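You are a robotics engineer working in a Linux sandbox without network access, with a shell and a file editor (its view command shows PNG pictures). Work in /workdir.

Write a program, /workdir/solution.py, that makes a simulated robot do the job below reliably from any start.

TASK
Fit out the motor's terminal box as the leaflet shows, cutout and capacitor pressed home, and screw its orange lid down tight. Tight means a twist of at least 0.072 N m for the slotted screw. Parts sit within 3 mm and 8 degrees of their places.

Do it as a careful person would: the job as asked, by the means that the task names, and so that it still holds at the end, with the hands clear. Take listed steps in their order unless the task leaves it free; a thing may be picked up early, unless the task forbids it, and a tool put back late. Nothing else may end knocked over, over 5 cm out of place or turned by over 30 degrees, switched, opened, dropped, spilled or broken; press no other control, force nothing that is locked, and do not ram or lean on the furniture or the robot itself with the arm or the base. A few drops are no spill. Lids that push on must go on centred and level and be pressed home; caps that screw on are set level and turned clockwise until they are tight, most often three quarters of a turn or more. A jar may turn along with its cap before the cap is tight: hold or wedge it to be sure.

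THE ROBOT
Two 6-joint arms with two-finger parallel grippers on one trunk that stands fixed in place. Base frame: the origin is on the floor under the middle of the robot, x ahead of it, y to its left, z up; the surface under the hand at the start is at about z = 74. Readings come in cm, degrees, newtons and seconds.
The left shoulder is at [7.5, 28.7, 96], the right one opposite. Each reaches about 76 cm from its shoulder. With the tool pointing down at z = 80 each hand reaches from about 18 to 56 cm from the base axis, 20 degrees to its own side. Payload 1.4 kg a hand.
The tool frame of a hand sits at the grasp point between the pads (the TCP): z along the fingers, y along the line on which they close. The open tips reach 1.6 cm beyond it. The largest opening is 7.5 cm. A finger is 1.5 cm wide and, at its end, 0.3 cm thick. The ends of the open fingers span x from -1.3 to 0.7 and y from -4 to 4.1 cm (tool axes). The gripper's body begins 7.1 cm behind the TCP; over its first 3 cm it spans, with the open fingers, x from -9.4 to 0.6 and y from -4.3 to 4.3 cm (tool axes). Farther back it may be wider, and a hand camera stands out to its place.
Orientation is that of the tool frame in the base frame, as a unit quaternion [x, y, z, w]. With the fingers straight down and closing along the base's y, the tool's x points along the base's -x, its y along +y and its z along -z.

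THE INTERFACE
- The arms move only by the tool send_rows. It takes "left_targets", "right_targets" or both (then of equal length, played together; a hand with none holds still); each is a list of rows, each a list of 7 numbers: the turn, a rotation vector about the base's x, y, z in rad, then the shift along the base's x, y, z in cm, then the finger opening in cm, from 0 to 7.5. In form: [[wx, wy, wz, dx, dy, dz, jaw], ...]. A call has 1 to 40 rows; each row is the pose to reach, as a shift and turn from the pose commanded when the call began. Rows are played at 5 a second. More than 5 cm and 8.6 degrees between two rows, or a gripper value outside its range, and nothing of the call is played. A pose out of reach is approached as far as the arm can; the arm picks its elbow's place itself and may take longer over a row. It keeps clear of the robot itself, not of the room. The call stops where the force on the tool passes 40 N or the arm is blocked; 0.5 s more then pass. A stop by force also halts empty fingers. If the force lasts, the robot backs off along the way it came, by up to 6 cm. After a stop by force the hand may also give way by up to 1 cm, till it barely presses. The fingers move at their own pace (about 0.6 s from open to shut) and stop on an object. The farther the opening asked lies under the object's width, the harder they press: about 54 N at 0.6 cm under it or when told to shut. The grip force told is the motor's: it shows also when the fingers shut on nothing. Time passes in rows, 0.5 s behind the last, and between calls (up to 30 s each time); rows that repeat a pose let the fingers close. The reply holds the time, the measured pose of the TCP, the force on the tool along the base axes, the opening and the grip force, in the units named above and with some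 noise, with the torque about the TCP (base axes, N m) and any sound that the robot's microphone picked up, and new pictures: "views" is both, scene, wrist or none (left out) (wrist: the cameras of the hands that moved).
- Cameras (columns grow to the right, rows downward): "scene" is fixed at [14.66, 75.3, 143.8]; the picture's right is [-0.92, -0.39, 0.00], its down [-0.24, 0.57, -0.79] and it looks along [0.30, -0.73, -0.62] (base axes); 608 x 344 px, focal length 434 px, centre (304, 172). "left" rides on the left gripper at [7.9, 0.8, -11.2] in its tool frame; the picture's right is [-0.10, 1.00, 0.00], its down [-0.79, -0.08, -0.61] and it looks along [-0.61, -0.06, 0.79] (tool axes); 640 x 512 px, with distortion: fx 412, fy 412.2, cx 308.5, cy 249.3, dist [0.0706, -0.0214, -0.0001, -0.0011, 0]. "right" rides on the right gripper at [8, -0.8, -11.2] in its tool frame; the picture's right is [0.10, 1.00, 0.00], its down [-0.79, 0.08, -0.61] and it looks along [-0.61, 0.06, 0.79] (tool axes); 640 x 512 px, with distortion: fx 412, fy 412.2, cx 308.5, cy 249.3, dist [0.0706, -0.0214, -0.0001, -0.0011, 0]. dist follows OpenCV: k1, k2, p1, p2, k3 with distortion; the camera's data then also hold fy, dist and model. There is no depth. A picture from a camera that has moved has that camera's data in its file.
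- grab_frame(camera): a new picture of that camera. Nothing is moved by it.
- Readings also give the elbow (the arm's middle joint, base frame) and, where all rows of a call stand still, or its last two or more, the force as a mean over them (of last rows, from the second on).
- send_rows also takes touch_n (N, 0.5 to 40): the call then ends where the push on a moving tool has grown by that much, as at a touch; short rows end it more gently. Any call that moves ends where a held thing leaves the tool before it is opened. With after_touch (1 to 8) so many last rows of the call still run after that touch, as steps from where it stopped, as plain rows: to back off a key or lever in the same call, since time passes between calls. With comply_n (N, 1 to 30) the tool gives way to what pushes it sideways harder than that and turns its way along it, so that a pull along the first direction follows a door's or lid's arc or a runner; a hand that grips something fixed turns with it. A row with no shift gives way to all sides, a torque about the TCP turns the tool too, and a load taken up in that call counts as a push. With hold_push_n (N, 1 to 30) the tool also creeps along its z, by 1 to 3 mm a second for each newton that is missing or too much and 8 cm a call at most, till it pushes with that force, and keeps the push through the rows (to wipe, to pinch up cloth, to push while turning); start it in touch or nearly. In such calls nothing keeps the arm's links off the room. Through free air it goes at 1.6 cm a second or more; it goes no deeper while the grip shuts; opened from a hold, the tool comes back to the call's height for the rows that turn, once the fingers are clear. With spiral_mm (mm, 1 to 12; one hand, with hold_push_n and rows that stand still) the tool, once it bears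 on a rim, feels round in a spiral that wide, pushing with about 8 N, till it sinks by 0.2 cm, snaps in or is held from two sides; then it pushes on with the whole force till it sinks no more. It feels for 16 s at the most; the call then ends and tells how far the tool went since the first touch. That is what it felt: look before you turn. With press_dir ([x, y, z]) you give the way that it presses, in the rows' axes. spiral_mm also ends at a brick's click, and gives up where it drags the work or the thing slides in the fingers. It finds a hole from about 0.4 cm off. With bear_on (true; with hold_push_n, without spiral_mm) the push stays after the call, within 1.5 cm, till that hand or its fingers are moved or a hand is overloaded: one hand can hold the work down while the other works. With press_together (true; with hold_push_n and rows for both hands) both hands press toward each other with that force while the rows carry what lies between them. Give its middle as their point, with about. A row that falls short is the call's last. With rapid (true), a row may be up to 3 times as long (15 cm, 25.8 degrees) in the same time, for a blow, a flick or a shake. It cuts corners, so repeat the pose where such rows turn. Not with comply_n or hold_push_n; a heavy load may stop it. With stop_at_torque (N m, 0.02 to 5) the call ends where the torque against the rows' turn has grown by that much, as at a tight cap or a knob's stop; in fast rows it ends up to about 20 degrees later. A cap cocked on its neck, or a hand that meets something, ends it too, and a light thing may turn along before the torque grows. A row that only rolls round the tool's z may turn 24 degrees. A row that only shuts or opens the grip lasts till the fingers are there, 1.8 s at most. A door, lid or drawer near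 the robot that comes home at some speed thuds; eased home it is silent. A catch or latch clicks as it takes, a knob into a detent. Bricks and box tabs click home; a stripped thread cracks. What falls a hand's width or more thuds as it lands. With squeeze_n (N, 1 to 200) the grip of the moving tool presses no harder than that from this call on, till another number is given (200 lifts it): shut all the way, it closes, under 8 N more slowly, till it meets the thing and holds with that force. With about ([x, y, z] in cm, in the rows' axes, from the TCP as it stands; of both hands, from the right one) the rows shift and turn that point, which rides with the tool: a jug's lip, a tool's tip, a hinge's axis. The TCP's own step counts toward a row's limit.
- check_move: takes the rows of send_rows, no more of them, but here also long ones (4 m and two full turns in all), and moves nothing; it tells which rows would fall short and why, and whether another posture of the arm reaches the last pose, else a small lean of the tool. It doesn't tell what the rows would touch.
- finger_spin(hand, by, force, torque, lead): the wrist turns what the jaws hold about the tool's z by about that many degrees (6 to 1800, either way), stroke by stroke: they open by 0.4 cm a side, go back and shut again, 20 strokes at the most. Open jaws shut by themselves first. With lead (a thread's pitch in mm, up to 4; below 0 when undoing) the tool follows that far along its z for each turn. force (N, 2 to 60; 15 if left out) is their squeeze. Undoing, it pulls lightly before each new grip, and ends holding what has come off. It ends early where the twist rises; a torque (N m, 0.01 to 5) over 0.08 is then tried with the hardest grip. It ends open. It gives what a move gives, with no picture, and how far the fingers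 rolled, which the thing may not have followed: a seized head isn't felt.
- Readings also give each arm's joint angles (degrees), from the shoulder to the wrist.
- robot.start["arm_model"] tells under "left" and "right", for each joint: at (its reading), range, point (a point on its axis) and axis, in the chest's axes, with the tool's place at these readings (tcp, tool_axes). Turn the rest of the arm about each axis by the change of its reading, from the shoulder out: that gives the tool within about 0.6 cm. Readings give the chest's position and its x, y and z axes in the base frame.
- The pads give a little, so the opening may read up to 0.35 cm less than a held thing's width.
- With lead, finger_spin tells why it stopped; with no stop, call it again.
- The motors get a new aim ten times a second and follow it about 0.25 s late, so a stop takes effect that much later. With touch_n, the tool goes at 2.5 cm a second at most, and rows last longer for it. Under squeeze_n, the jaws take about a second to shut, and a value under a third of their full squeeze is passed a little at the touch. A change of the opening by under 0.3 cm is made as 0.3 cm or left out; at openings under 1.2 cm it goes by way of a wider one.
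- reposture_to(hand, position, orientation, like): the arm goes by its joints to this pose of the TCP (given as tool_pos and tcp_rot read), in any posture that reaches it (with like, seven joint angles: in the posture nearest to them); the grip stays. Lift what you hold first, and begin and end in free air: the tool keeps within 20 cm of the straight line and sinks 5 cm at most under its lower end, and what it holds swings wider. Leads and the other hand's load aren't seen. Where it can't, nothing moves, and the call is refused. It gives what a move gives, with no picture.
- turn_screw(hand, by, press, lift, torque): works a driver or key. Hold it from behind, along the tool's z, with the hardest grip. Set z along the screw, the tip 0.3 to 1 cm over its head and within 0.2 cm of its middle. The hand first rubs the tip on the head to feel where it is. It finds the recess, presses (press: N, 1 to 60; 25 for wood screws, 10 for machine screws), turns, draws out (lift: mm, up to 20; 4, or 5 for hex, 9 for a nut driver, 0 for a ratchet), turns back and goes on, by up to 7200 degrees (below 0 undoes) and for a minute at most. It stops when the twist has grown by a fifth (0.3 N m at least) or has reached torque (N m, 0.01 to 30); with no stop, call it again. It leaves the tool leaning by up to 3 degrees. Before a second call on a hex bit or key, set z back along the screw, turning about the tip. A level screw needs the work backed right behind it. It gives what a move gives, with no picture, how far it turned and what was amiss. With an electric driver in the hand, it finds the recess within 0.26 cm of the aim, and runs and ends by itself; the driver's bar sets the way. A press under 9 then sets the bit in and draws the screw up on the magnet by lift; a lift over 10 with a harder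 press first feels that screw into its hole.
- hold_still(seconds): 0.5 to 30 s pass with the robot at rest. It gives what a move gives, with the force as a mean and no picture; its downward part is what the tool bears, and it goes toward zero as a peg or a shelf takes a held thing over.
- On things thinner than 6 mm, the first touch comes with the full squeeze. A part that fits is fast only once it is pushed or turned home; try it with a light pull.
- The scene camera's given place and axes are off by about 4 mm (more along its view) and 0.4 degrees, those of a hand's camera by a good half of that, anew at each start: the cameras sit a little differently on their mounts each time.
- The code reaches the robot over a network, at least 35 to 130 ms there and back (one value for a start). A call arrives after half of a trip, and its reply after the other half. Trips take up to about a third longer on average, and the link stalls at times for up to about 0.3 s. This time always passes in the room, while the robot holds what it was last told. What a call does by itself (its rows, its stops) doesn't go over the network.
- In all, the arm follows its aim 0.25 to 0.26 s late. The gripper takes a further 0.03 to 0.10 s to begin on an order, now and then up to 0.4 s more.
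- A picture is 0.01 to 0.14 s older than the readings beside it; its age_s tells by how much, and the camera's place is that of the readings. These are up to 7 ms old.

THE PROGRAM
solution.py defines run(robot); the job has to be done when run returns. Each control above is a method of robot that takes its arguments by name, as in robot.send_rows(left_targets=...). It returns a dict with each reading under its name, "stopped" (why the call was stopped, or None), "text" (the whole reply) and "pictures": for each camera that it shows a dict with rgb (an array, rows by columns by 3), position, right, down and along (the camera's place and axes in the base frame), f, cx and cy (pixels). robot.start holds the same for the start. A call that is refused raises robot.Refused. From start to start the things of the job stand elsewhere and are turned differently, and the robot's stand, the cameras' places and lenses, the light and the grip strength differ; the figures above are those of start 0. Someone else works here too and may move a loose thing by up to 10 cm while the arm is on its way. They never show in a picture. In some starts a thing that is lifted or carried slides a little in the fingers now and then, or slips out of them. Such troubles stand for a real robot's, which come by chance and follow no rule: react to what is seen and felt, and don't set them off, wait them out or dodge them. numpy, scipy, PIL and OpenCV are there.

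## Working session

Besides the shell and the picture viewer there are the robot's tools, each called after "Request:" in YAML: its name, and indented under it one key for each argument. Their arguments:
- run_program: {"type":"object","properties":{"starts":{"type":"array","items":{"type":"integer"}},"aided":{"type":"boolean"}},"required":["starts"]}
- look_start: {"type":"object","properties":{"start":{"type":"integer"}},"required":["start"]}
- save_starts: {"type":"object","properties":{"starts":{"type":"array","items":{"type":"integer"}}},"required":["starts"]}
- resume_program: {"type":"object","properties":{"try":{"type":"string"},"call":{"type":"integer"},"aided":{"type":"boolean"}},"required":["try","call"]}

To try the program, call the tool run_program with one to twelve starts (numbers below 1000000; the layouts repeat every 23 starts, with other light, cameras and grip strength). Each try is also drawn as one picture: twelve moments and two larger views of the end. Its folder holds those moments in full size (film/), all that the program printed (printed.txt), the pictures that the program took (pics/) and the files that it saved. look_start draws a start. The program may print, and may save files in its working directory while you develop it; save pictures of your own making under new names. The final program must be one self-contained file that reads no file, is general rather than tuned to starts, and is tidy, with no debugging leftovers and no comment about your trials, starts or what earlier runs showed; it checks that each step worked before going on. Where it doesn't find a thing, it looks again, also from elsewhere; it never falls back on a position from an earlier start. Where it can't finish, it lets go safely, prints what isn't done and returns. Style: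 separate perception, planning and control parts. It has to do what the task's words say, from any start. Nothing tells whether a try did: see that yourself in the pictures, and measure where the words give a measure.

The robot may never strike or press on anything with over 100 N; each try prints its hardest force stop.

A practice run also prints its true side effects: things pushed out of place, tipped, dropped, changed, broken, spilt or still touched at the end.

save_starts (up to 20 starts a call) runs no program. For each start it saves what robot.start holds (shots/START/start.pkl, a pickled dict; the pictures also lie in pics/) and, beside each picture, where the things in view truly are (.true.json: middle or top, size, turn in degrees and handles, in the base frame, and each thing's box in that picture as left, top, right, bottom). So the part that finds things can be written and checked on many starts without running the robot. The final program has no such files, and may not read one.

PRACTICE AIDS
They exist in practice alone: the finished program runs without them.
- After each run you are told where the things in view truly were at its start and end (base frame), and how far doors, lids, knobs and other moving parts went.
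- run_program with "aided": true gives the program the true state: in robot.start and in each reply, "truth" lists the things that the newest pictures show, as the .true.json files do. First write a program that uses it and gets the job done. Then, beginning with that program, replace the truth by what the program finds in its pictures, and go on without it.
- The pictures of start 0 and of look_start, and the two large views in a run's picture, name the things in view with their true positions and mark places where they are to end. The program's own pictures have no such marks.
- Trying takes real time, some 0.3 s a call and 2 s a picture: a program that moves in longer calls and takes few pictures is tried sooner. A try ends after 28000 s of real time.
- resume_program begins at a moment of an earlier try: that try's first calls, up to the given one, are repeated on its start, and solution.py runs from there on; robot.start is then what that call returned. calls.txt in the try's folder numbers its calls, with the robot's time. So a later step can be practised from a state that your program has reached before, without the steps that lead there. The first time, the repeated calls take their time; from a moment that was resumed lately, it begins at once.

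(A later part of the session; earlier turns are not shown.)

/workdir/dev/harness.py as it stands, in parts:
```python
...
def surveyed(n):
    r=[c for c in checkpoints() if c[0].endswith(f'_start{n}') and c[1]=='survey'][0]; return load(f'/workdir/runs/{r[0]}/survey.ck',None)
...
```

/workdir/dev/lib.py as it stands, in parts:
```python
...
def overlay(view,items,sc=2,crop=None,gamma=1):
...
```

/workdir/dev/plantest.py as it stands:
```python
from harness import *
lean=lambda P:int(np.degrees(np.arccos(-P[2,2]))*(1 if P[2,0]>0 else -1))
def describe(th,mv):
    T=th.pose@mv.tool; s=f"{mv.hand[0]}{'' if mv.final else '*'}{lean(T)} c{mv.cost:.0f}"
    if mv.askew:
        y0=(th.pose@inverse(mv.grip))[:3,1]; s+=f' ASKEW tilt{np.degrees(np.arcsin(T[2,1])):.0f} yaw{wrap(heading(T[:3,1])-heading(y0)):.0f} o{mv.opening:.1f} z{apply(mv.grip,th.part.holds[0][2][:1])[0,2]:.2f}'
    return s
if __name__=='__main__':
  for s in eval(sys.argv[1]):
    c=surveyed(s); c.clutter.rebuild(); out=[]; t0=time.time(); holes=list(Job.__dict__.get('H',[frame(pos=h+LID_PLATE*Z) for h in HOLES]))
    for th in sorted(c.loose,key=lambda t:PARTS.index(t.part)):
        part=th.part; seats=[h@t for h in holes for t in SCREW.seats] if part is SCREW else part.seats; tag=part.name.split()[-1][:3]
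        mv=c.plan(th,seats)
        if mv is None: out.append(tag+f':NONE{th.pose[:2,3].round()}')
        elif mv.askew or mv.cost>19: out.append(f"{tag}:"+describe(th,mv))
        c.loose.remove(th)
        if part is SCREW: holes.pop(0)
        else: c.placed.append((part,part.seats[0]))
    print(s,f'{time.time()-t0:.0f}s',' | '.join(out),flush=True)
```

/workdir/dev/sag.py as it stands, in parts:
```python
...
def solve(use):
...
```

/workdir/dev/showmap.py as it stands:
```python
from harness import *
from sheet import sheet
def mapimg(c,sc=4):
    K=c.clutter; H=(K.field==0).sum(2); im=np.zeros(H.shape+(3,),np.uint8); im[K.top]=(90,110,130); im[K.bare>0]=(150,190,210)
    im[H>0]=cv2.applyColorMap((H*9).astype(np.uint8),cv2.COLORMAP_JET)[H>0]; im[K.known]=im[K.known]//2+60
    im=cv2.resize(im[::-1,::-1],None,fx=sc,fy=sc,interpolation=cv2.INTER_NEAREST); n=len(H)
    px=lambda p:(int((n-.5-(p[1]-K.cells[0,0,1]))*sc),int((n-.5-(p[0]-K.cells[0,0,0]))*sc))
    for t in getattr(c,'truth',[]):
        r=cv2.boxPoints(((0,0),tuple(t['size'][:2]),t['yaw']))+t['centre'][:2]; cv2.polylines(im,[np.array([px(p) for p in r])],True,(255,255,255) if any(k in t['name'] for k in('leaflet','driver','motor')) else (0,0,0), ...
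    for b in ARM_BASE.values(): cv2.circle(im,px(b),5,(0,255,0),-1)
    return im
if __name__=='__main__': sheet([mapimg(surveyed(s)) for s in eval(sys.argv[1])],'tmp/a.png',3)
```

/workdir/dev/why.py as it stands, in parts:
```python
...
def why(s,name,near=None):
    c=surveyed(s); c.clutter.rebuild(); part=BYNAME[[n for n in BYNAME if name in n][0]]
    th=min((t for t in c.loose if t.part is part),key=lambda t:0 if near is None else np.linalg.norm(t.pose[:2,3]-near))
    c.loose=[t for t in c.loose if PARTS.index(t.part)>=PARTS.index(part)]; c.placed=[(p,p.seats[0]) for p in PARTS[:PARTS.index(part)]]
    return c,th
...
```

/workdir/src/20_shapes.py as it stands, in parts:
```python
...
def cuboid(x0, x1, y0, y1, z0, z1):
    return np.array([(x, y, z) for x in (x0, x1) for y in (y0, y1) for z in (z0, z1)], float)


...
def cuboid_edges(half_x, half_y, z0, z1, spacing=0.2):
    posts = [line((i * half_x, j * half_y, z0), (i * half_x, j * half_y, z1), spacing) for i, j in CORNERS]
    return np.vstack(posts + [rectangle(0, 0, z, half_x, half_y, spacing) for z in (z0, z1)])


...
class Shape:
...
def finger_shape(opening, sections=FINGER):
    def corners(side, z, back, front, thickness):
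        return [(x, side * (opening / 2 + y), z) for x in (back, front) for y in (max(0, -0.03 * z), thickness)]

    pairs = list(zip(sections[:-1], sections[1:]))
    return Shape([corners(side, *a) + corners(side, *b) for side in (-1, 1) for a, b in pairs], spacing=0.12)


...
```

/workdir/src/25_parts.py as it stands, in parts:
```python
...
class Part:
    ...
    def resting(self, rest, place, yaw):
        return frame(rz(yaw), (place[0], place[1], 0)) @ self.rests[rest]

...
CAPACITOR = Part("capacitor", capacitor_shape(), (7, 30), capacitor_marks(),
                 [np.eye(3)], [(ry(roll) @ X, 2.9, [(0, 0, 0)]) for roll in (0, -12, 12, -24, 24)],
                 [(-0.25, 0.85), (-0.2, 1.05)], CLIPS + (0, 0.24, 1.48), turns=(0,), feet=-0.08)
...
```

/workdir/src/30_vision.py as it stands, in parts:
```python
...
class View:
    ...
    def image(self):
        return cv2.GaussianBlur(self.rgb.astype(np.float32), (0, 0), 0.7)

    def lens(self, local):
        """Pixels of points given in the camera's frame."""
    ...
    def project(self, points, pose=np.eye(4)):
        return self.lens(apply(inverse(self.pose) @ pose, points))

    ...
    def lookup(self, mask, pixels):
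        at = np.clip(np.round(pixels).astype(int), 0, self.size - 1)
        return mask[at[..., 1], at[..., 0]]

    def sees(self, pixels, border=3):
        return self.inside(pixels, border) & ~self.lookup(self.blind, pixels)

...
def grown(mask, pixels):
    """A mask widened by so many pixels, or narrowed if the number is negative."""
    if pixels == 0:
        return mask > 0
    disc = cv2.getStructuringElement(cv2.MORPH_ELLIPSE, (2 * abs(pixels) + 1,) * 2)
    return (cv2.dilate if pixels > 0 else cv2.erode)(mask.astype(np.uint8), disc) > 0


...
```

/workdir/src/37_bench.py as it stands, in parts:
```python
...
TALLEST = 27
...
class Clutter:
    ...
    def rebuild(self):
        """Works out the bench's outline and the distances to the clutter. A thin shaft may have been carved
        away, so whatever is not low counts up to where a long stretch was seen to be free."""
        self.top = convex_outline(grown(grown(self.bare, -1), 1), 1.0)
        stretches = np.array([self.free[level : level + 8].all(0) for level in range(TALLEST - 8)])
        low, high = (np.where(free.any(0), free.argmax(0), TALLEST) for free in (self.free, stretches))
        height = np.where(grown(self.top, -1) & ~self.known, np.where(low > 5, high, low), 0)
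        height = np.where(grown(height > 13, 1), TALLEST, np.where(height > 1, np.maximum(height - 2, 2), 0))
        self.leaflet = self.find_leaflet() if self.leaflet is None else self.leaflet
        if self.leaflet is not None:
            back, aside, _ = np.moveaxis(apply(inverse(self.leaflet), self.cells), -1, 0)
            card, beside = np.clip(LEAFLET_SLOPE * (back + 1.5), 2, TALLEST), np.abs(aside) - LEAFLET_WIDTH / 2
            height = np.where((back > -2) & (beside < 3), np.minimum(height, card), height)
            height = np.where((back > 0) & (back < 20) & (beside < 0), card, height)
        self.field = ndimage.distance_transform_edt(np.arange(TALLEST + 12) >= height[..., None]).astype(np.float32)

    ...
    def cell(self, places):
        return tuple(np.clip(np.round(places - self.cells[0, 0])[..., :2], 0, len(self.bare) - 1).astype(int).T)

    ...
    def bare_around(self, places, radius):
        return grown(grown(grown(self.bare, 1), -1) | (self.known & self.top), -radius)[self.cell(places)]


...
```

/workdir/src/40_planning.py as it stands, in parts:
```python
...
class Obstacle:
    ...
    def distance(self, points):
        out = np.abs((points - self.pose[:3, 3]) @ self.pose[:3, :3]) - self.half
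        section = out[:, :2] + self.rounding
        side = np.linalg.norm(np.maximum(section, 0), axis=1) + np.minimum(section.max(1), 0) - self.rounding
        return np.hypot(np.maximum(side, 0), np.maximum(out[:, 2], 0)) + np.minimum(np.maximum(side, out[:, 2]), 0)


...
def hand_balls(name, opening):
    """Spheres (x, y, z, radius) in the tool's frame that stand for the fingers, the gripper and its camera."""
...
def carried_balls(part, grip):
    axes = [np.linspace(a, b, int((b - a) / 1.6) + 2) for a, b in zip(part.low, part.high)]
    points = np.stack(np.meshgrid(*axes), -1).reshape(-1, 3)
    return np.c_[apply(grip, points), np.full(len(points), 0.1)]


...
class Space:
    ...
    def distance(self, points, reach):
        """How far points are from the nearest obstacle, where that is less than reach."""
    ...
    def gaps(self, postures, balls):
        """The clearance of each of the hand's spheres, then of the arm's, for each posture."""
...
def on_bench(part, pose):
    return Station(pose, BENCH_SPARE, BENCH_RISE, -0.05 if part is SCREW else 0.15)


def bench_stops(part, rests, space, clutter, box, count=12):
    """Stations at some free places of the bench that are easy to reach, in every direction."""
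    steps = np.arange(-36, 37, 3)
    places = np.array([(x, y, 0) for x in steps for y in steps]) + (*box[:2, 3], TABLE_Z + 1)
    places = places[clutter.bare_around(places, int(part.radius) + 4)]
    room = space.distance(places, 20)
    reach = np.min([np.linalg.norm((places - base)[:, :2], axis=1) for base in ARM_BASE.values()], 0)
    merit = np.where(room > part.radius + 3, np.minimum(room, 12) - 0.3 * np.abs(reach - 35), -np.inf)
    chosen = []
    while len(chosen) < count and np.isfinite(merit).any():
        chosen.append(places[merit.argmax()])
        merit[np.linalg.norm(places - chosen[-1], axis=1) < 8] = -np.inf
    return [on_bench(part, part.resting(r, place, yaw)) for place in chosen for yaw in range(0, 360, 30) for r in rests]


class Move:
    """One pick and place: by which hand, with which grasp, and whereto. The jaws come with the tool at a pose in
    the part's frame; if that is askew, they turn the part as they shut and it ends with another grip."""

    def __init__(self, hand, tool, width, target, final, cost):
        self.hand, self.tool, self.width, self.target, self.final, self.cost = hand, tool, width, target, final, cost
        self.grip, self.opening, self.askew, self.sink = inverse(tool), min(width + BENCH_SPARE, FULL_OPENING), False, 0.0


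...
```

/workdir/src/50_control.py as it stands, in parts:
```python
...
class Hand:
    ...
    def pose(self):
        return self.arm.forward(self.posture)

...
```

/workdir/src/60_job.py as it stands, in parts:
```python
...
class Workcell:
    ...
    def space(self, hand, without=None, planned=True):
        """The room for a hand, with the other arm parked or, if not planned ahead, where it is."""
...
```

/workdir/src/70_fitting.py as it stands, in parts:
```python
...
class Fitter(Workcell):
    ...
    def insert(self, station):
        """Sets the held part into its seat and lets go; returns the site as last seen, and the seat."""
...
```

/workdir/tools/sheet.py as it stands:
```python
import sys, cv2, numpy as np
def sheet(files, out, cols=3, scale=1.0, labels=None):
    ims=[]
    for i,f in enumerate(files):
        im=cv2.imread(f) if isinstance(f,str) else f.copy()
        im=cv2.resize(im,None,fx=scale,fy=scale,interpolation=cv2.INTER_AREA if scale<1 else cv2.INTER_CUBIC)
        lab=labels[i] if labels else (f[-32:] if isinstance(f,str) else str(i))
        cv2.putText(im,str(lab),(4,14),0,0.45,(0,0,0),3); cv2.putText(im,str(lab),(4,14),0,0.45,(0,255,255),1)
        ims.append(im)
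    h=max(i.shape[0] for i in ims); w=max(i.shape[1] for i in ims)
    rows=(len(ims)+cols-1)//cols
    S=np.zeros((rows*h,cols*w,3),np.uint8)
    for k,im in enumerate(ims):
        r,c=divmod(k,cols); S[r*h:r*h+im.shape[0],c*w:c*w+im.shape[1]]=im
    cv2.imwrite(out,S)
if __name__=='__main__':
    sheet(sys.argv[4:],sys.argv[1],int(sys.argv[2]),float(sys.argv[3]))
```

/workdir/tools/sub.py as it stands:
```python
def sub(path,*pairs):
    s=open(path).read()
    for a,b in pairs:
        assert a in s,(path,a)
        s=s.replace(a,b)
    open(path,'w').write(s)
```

```bash
cd /workdir; cat > dev/why2.py <<'E'
from why import *
rng=np.random.default_rng(0)
for s,name,near in [(9,'screw',(64,-14)),(11,'screw',(54,-32)),(11,'screw',(18,-36)),(8,'grom',None),(6,'screw',(65,-5)),(21,'grom',None)]:
    c,th=why(s,name,near); R=Rotation.random(150000,random_state=1).as_matrix(); R=R[R[:,2,2]<-.1]
    ctr=apply(th.pose,th.part.holds[0][2][:1])[0]; T=frame(R,ctr-R@(0,0,1.25)); w=1.0 if th.part is SCREW else 2.1
    low=apply(T,finger_shape(w).points)[...,2].min(1); T=T@frame(pos=np.outer(np.maximum(74-low,0)/T[:,2,2],Z))
    dep=apply(inverse(T),[ctr])[:,0,2]; T=T[dep<1.8]
    for h in c.hands.values():
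        sp=c.space(h,th); q=h.arm.solve(T); ok=h.arm.room(q)>1; t=T[ok]; q=q[ok]
        if not len(q): continue
        b=hand_balls(h.name,w+1.2); b=b[b[:,2]<-1]; g=np.concatenate([sp.gaps(q[i:i+2000],b) for i in range(0,len(q),2000)]); cl=g.min(1)
        tilt=np.degrees(np.arcsin(np.abs(t[:,2,1]))); yaw=np.abs(wrap(heading(t[:,:3,1].T)-heading(th.pose[:3,1]),180))
        print(s,name,th.pose[:2,3].round(),h.name,len(q),'free',(cl>.5).sum())
        for lo,hi in((0,20),(20,35),(35,50),(50,70)):
            m=np.flatnonzero((tilt>=lo)&(tilt<hi))
            if len(m) and cl[m].max()>-1:
                k=m[cl[m].argmax()]; f=m[cl[m]>.5]; print(f'   tilt{tilt[k]:.0f} cl{cl[k]:.1f} ball{g[k].argmin()-len(b)} lean{lean(t[k])} yaw{yaw[k]:.0f} room{h.arm.room(q[k]):.0f} n{len(f)}',(yaw[f].min().round(),yaw[f].max().round()) if len(f) else '')
E
python dev/why2.py | sed 's/np.float64//g'
```

```text
9 screw [ 64. -14.] left 153 free 0
9 screw [ 64. -14.] right 5381 free 0
   tilt12 cl-0.2 ball3 lean-41 yaw77 room50 n0 
   tilt29 cl-0.2 ball4 lean-37 yaw35 room14 n0 
   tilt38 cl-0.6 ball4 lean-45 yaw29 room7 n0 
11 screw [ 54. -32.] right 11065 free 22
   tilt0 cl0.9 ball8 lean30 yaw60 room3 n20 ((47.0), (74.0))
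   tilt25 cl0.5 ball-20 lean-49 yaw26 room48 n2 ((26.0), (28.0))
   tilt39 cl-0.9 ball-6 lean-47 yaw10 room45 n0 
11 screw [ 18. -36.] left 1978 free 0
   tilt50 cl-0.7 ball-50 lean51 yaw39 room25 n0 
   tilt56 cl-0.5 ball-62 lean-56 yaw64 room27 n0 
11 screw [ 18. -36.] right 16077 free 1
   tilt20 cl-0.2 ball-46 lean43 yaw44 room33 n0 
   tilt33 cl0.2 ball-46 lean43 yaw62 room31 n0 
   tilt50 cl0.5 ball-62 lean50 yaw89 room20 n1 ((89.0), (89.0))
   tilt51 cl0.4 ball-54 lean51 yaw88 room20 n0 
8 grom [60.  2.] left 8072 free 0
   tilt28 cl-0.8 ball-10 lean-57 yaw27 room11 n0 
8 grom [60.  2.] right 6285 free 0
   tilt12 cl-0.8 ball-32 lean39 yaw3 room8 n0 
   tilt33 cl-0.4 ball-23 lean-57 yaw36 room6 n0 
   tilt44 cl-0.0 ball-23 lean-55 yaw58 room16 n0 
   tilt53 cl-0.4 ball-6 lean-54 yaw88 room27 n0 
6 screw [65. -5.] left 1670 free 4
   tilt0 cl0.6 ball-6 lean-48 yaw68 room7 n4 ((38.0), (71.0))
   tilt23 cl-0.1 ball-6 lean40 yaw36 room3 n0 
6 screw [65. -5.] right 2815 free 23
   tilt11 cl1.2 ball-6 lean-46 yaw5 room6 n21 ((2.0), (33.0))
   tilt20 cl0.9 ball-6 lean29 yaw34 room6 n2 ((32.0), (34.0))
21 grom [61. -1.] left 7503 free 0
   tilt15 cl-0.6 ball-10 lean-52 yaw83 room4 n0 
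   tilt28 cl-0.9 ball-6 lean-57 yaw88 room6 n0 
21 grom [61. -1.] right 7315 free 37
   tilt3 cl1.0 ball-32 lean32 yaw61 room1 n3 ((61.0), (64.0))
   tilt34 cl1.0 ball-31 lean-52 yaw14 room29 n7 ((14.0), (26.0))
   tilt40 cl1.0 ball-19 lean-51 yaw2 room32 n25 ((0.0), (23.0))
   tilt52 cl0.6 ball-54 lean-57 yaw20 room49 n2 ((20.0), (26.0))
```

```bash
cd /workdir; python - <<'E'
import sys; sys.path.insert(0,'dev')
from showmap import *
ims=[];ims2=[]
for s in (9,11,8):
    c=surveyed(s); c.clutter.rebuild(); ims.append(cv2.resize(mapimg(c,4)[40:440,50:450],(500,500))); ims2.append(cv2.resize(c.scene.rgb[:,90:520,::-1],(500,400)))
cv2.imwrite('tmp/a.png',np.vstack([np.hstack(ims),np.hstack(ims2)]))
E
```

```text
(no output)
```

View /workdir/tmp/a.png

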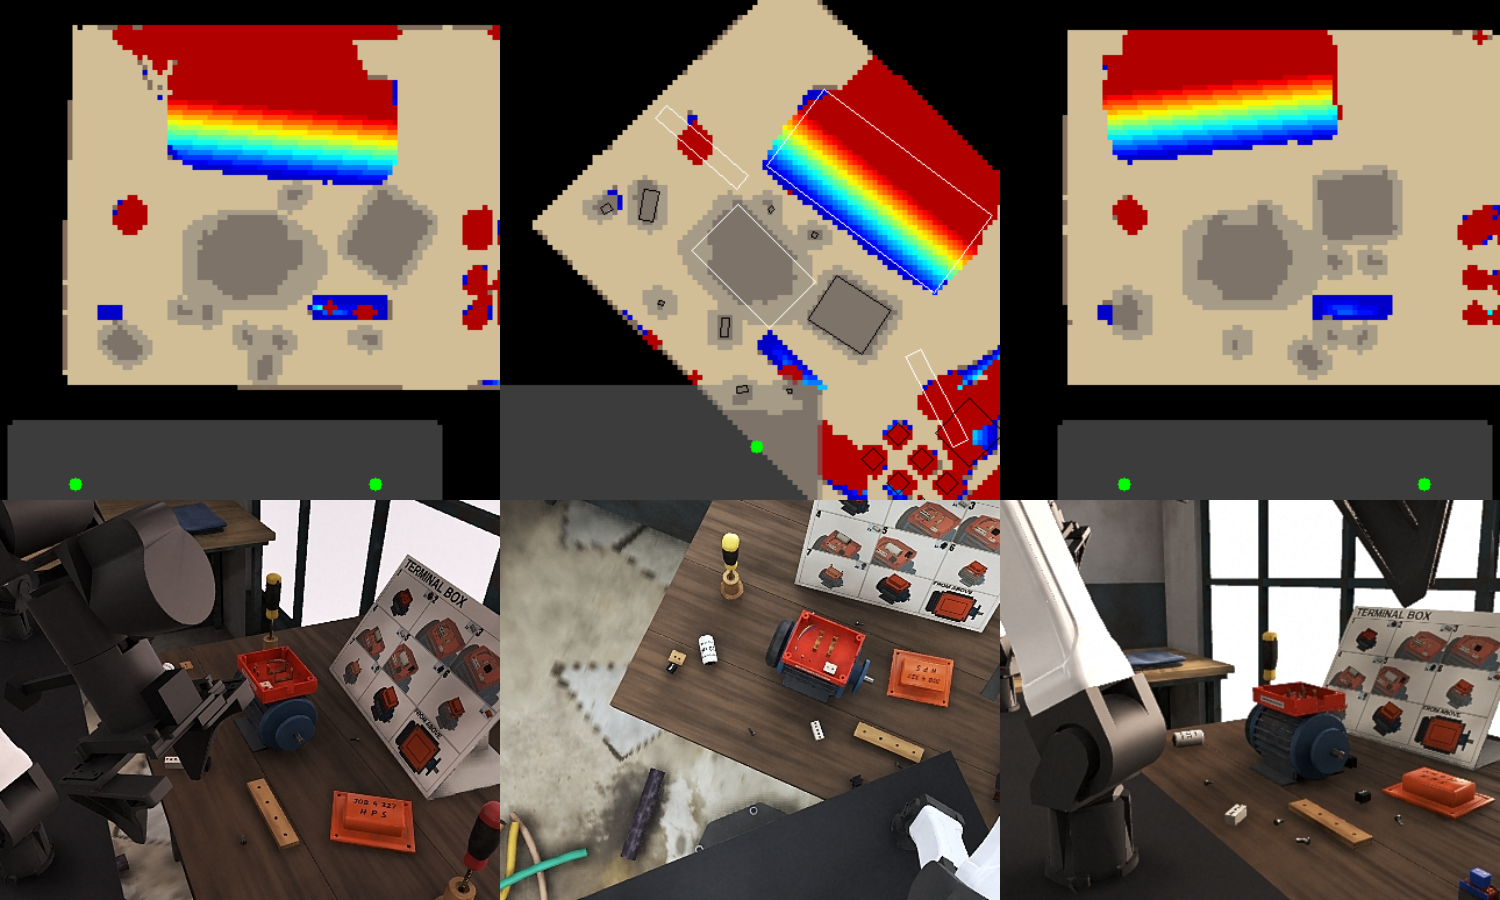

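```bash
cd /workdir; python - <<'E'
import sys; sys.path.insert(0,'tools')
from sub import sub
sub('src/37_bench.py',
('''        height = np.where(grown(height > 13, 1), TALLEST, np.where(height > 1, np.maximum(height - 2, 2), 0))
''','''        tall = grown(grown(height > 13, -1), 2)
        height = np.where(tall, TALLEST, np.where(height > 1, np.clip(np.where(height > 13, low, height) - 2, 2, 11), 0))
'''))
s=open('src/40_planning.py').read()
a=s.index('def bench_stops'); b=s.index('class Move')
s=s[:a]+'''def bench_stops(part, rests, space, clutter, box, count=12):
    """Stations at some free places of the bench that are easy to reach, in every direction that fits."""
    steps, core = np.arange(-36, 37, 2), min(part.radius, part.high[0] + 1.5)
    places = np.array([(x, y, 0) for x in steps for y in steps]) + (*box[:2, 3], TABLE_Z + 1)
    places = places[clutter.bare_around(places, int(core) + 3)]
    room = space.distance(places, 20)
    reach = np.min([np.linalg.norm((places - base)[:, :2], axis=1) for base in ARM_BASE.values()], 0)
    merit = np.where(room > core + 1.5, np.minimum(room - core, 10) - 0.3 * np.abs(reach - 35), -np.inf)
    poses, body = [], carried_balls(part, np.eye(4))[:, :3]
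    for _ in range(count):
        if np.isfinite(merit).any():
            place = places[merit.argmax()]
            merit[np.linalg.norm(places - place, axis=1) < 7] = -np.inf
            poses += [part.resting(rest, place, yaw) for yaw in range(0, 360, 30) for rest in rests]
    return [on_bench(part, pose) for pose in poses if space.distance(apply(pose, body), 3).min() > 1.5]


'''+s[b:]
open('src/40_planning.py','w').write(s)
sub('src/25_parts.py',("for roll in (0, -12, 12, -24, 24)]","for roll in (0, -12, 12, -24, 24, -36, 36)]"))
E
python - <<'E'
import sys; sys.path.insert(0,'dev')
from showmap import *
for s in range(23):
    c=surveyed(s); K=c.clutter; K.rebuild(); H=(K.field==0).sum(2)
    out=[]
    for p in ((9.5,23.2),(7.2,-45.5)):
        i,j=K.cell(apply(c.box,[(*p,0)])[0]); out.append(int((H[max(i-4,0):i+5,max(j-4,0):j+5]>20).sum()))
    i,j=K.cell(apply(c.box,[(-10.5,-20,0)])[0]); out.append(int((H[i-6:i+7,j-6:j+7]>12).sum()))
    print(s,out,end=' ')
E
python dev/why2.py | sed 's/np.float64//g' | head -20
```

```text
0 [37, 44, 0] 1 [43, 46, 0] 2 [28, 62, 0] 3 [32, 36, 0] 4 [39, 53, 0] 5 [42, 60, 0] 6 [42, 58, 0] 7 [36, 60, 0] 8 [41, 47, 0] 9 [45, 43, 0] 10 [32, 46, 0] 11 [48, 67, 0] 12 [36, 44, 0] 13 [32, 52, 0] 14 [42, 64, 0] 15 [43, 54, 0] 16 [36, 38, 0] 17 [42, 38, 0] 18 [39, 48, 0] 19 [41, 37, 0] 20 [36, 54, 0] 21 [36, 55, 0] 22 [44, 52, 0] 9 screw [ 64. -14.] left 153 free 0
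9 screw [ 64. -14.] right 5381 free 713
   tilt0 cl2.3 ball-53 lean-26 yaw86 room5 n584 ((36.0), (90.0))
   tilt21 cl1.8 ball-54 lean-37 yaw53 room35 n113 ((9.0), (81.0))
   tilt35 cl1.3 ball-54 lean-45 yaw42 room45 n16 ((2.0), (44.0))
   tilt53 cl0.3 ball-6 lean53 yaw9 room46 n0 
11 screw [ 54. -32.] right 11065 free 6
   tilt1 cl0.7 ball-7 lean30 yaw59 room2 n6 ((59.0), (67.0))
   tilt23 cl0.0 ball-30 lean-50 yaw25 room49 n0 
   tilt39 cl-1.0 ball-29 lean-47 yaw10 room45 n0 
11 screw [ 18. -36.] left 1978 free 0
   tilt30 cl-0.3 ball-14 lean-47 yaw71 room16 n0 
   tilt49 cl0.2 ball-52 lean-49 yaw54 room40 n0 
   tilt54 cl0.2 ball1 lean-53 yaw46 room43 n0 
11 screw [ 18. -36.] right 16077 free 13
   tilt7 cl0.5 ball-62 lean36 yaw39 room26 n0 
   tilt33 cl0.5 ball-7 lean39 yaw66 room29 n1 ((66.0), (66.0))
   tilt38 cl0.6 ball-11 lean42 yaw72 room30 n9 ((67.0), (89.0))
   tilt53 cl0.6 ball-62 lean52 yaw88 room18 n3 ((84.0), (88.0))
8 grom [60.  2.] left 8072 free 0
```

```bash
cd /workdir; python - <<'E'
import sys; sys.path.insert(0,'dev')
from showmap import *
ims=[]
P=Shape(PLATFORM.solids,[cuboid_edges(12.5,42,85.5,89.5,1.0)+(4.5,0,0,0,0,0)],1.0)
pts=np.array([(17,y,88) for y in range(-42,43,3)],float)
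L=[]
for s in (11,14,16,22,2,5):
    c=surveyed(s)
    for v in c.views:
        loc=apply(inverse(v.pose),pts); n=(v.sees(v.lens(loc),30)&(loc[:,2]>8)).sum()
        if n>3: L.append((v.pose[0,3]+n/4,s,v))
L.sort(key=lambda t:-t[0])
for n,s,v in L[:6]: print(s,v.pose[:3,3]); ims.append(overlay(v,[(P,np.eye(4))],1,None,.5)[:400])
sheet(ims,'tmp/a.png',3)
E
```

```text
2 [ 45.61  -9.93 108.11]
16 [ 44.39  17.21 108.26]
16 [ 38.72  -1.13 109.39]
5 [ 30.94 -19.39 120.  ]
22 [ 28.76  34.23 104.56]
14 [ 28.56 -39.47 116.48]
```

View /workdir/tmp/a.png

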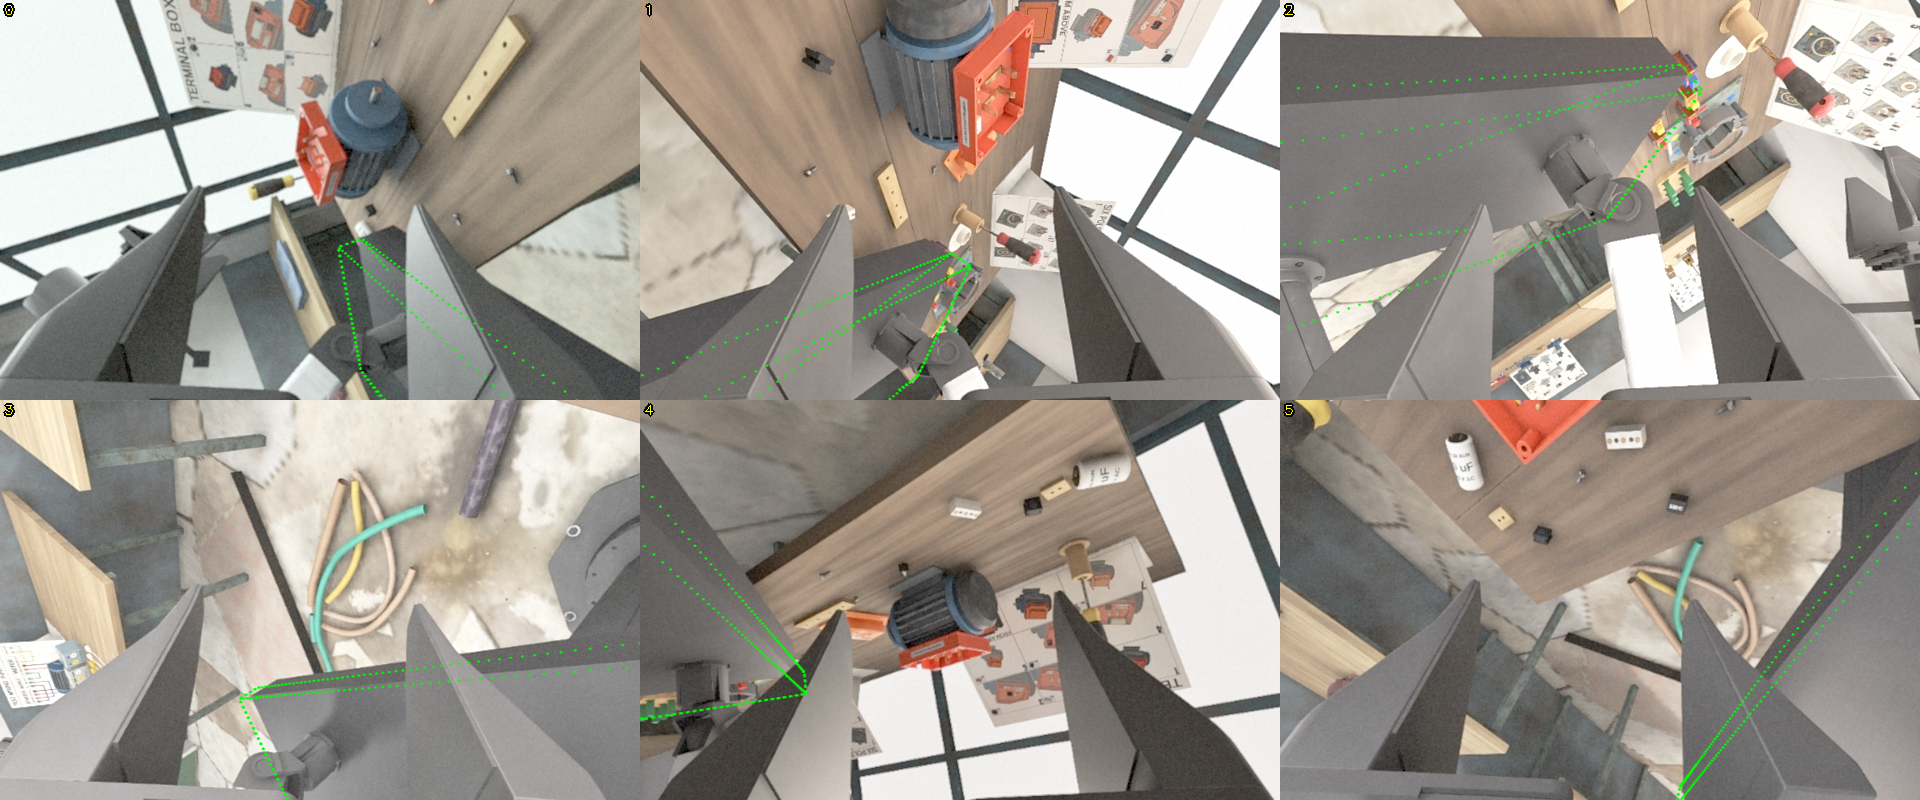

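```bash
cd /workdir; cat > dev/plat.py <<'E'
from showmap import *
pts=np.array([(17,y,85) for y in range(-42,43,3)],float); V=[]
for s in (11,14,16,22,2,5,7,18):
    c=surveyed(s)
    for v in c.views:
        loc=apply(inverse(v.pose),pts); n=(v.sees(v.lens(loc),30)&(loc[:,2]>8)).sum()
        if n>3 and v.pose[0,3]>19: V.append(v)
    del c
xs=np.arange(10,20,.25); zs=np.arange(75,92,.25); acc=np.zeros((len(zs),len(xs)))
for v in V:
    g=np.log(v.image.mean(2)+8); G=cv2.GaussianBlur(np.hypot(cv2.Sobel(g,-1,1,0),cv2.Sobel(g,-1,0,1)),(0,0),1.5)
    P=np.stack(np.meshgrid(xs,np.arange(-38,39,2.),zs,indexing='ij'),-1); loc=apply(inverse(v.pose),P.reshape(-1,3)); px=v.lens(loc); ok=(v.sees(px,8)&(loc[:,2]>8)).reshape(P.shape[:3])
    val=np.where(ok,v.lookup(G,px).reshape(ok.shape),np.nan)
    import warnings; warnings.simplefilter('ignore')
    m=np.nan_to_num(np.nanpercentile(val,30,axis=1))*(ok.sum(1)>4); acc+=(np.minimum(m,.6)).T
for _ in range(4):
    i,j=np.unravel_index(acc.argmax(),acc.shape); print(xs[j],zs[i],acc.max(),len(V)); acc[max(i-8,0):i+8]=0
E
python dev/plat.py
```

```text
16.0 79.25 9.223525330424309 20
16.25 86.25 6.607078313827515 20
16.5 81.25 6.3535395711660385 20
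13.75 76.75 5.637477051466703 20
```

```bash
cd /workdir; cat >> dev/plat.py <<'E'
S_=Shape([cuboid(-6,16,-40,40,79.3,86.5)],[cuboid_edges(11,40,79.3,86.5,1.0)+(5,0,0,0,0,0)],1.0)
V.sort(key=lambda v:-v.sees(v.project(pts),20).sum())
sheet([overlay(v,[(S_,np.eye(4))],1,None,.5)[:380] for v in V[:12:2]],'tmp/a.png',3)
E
python dev/plat.py >/dev/null
```

```text
(no output)
```

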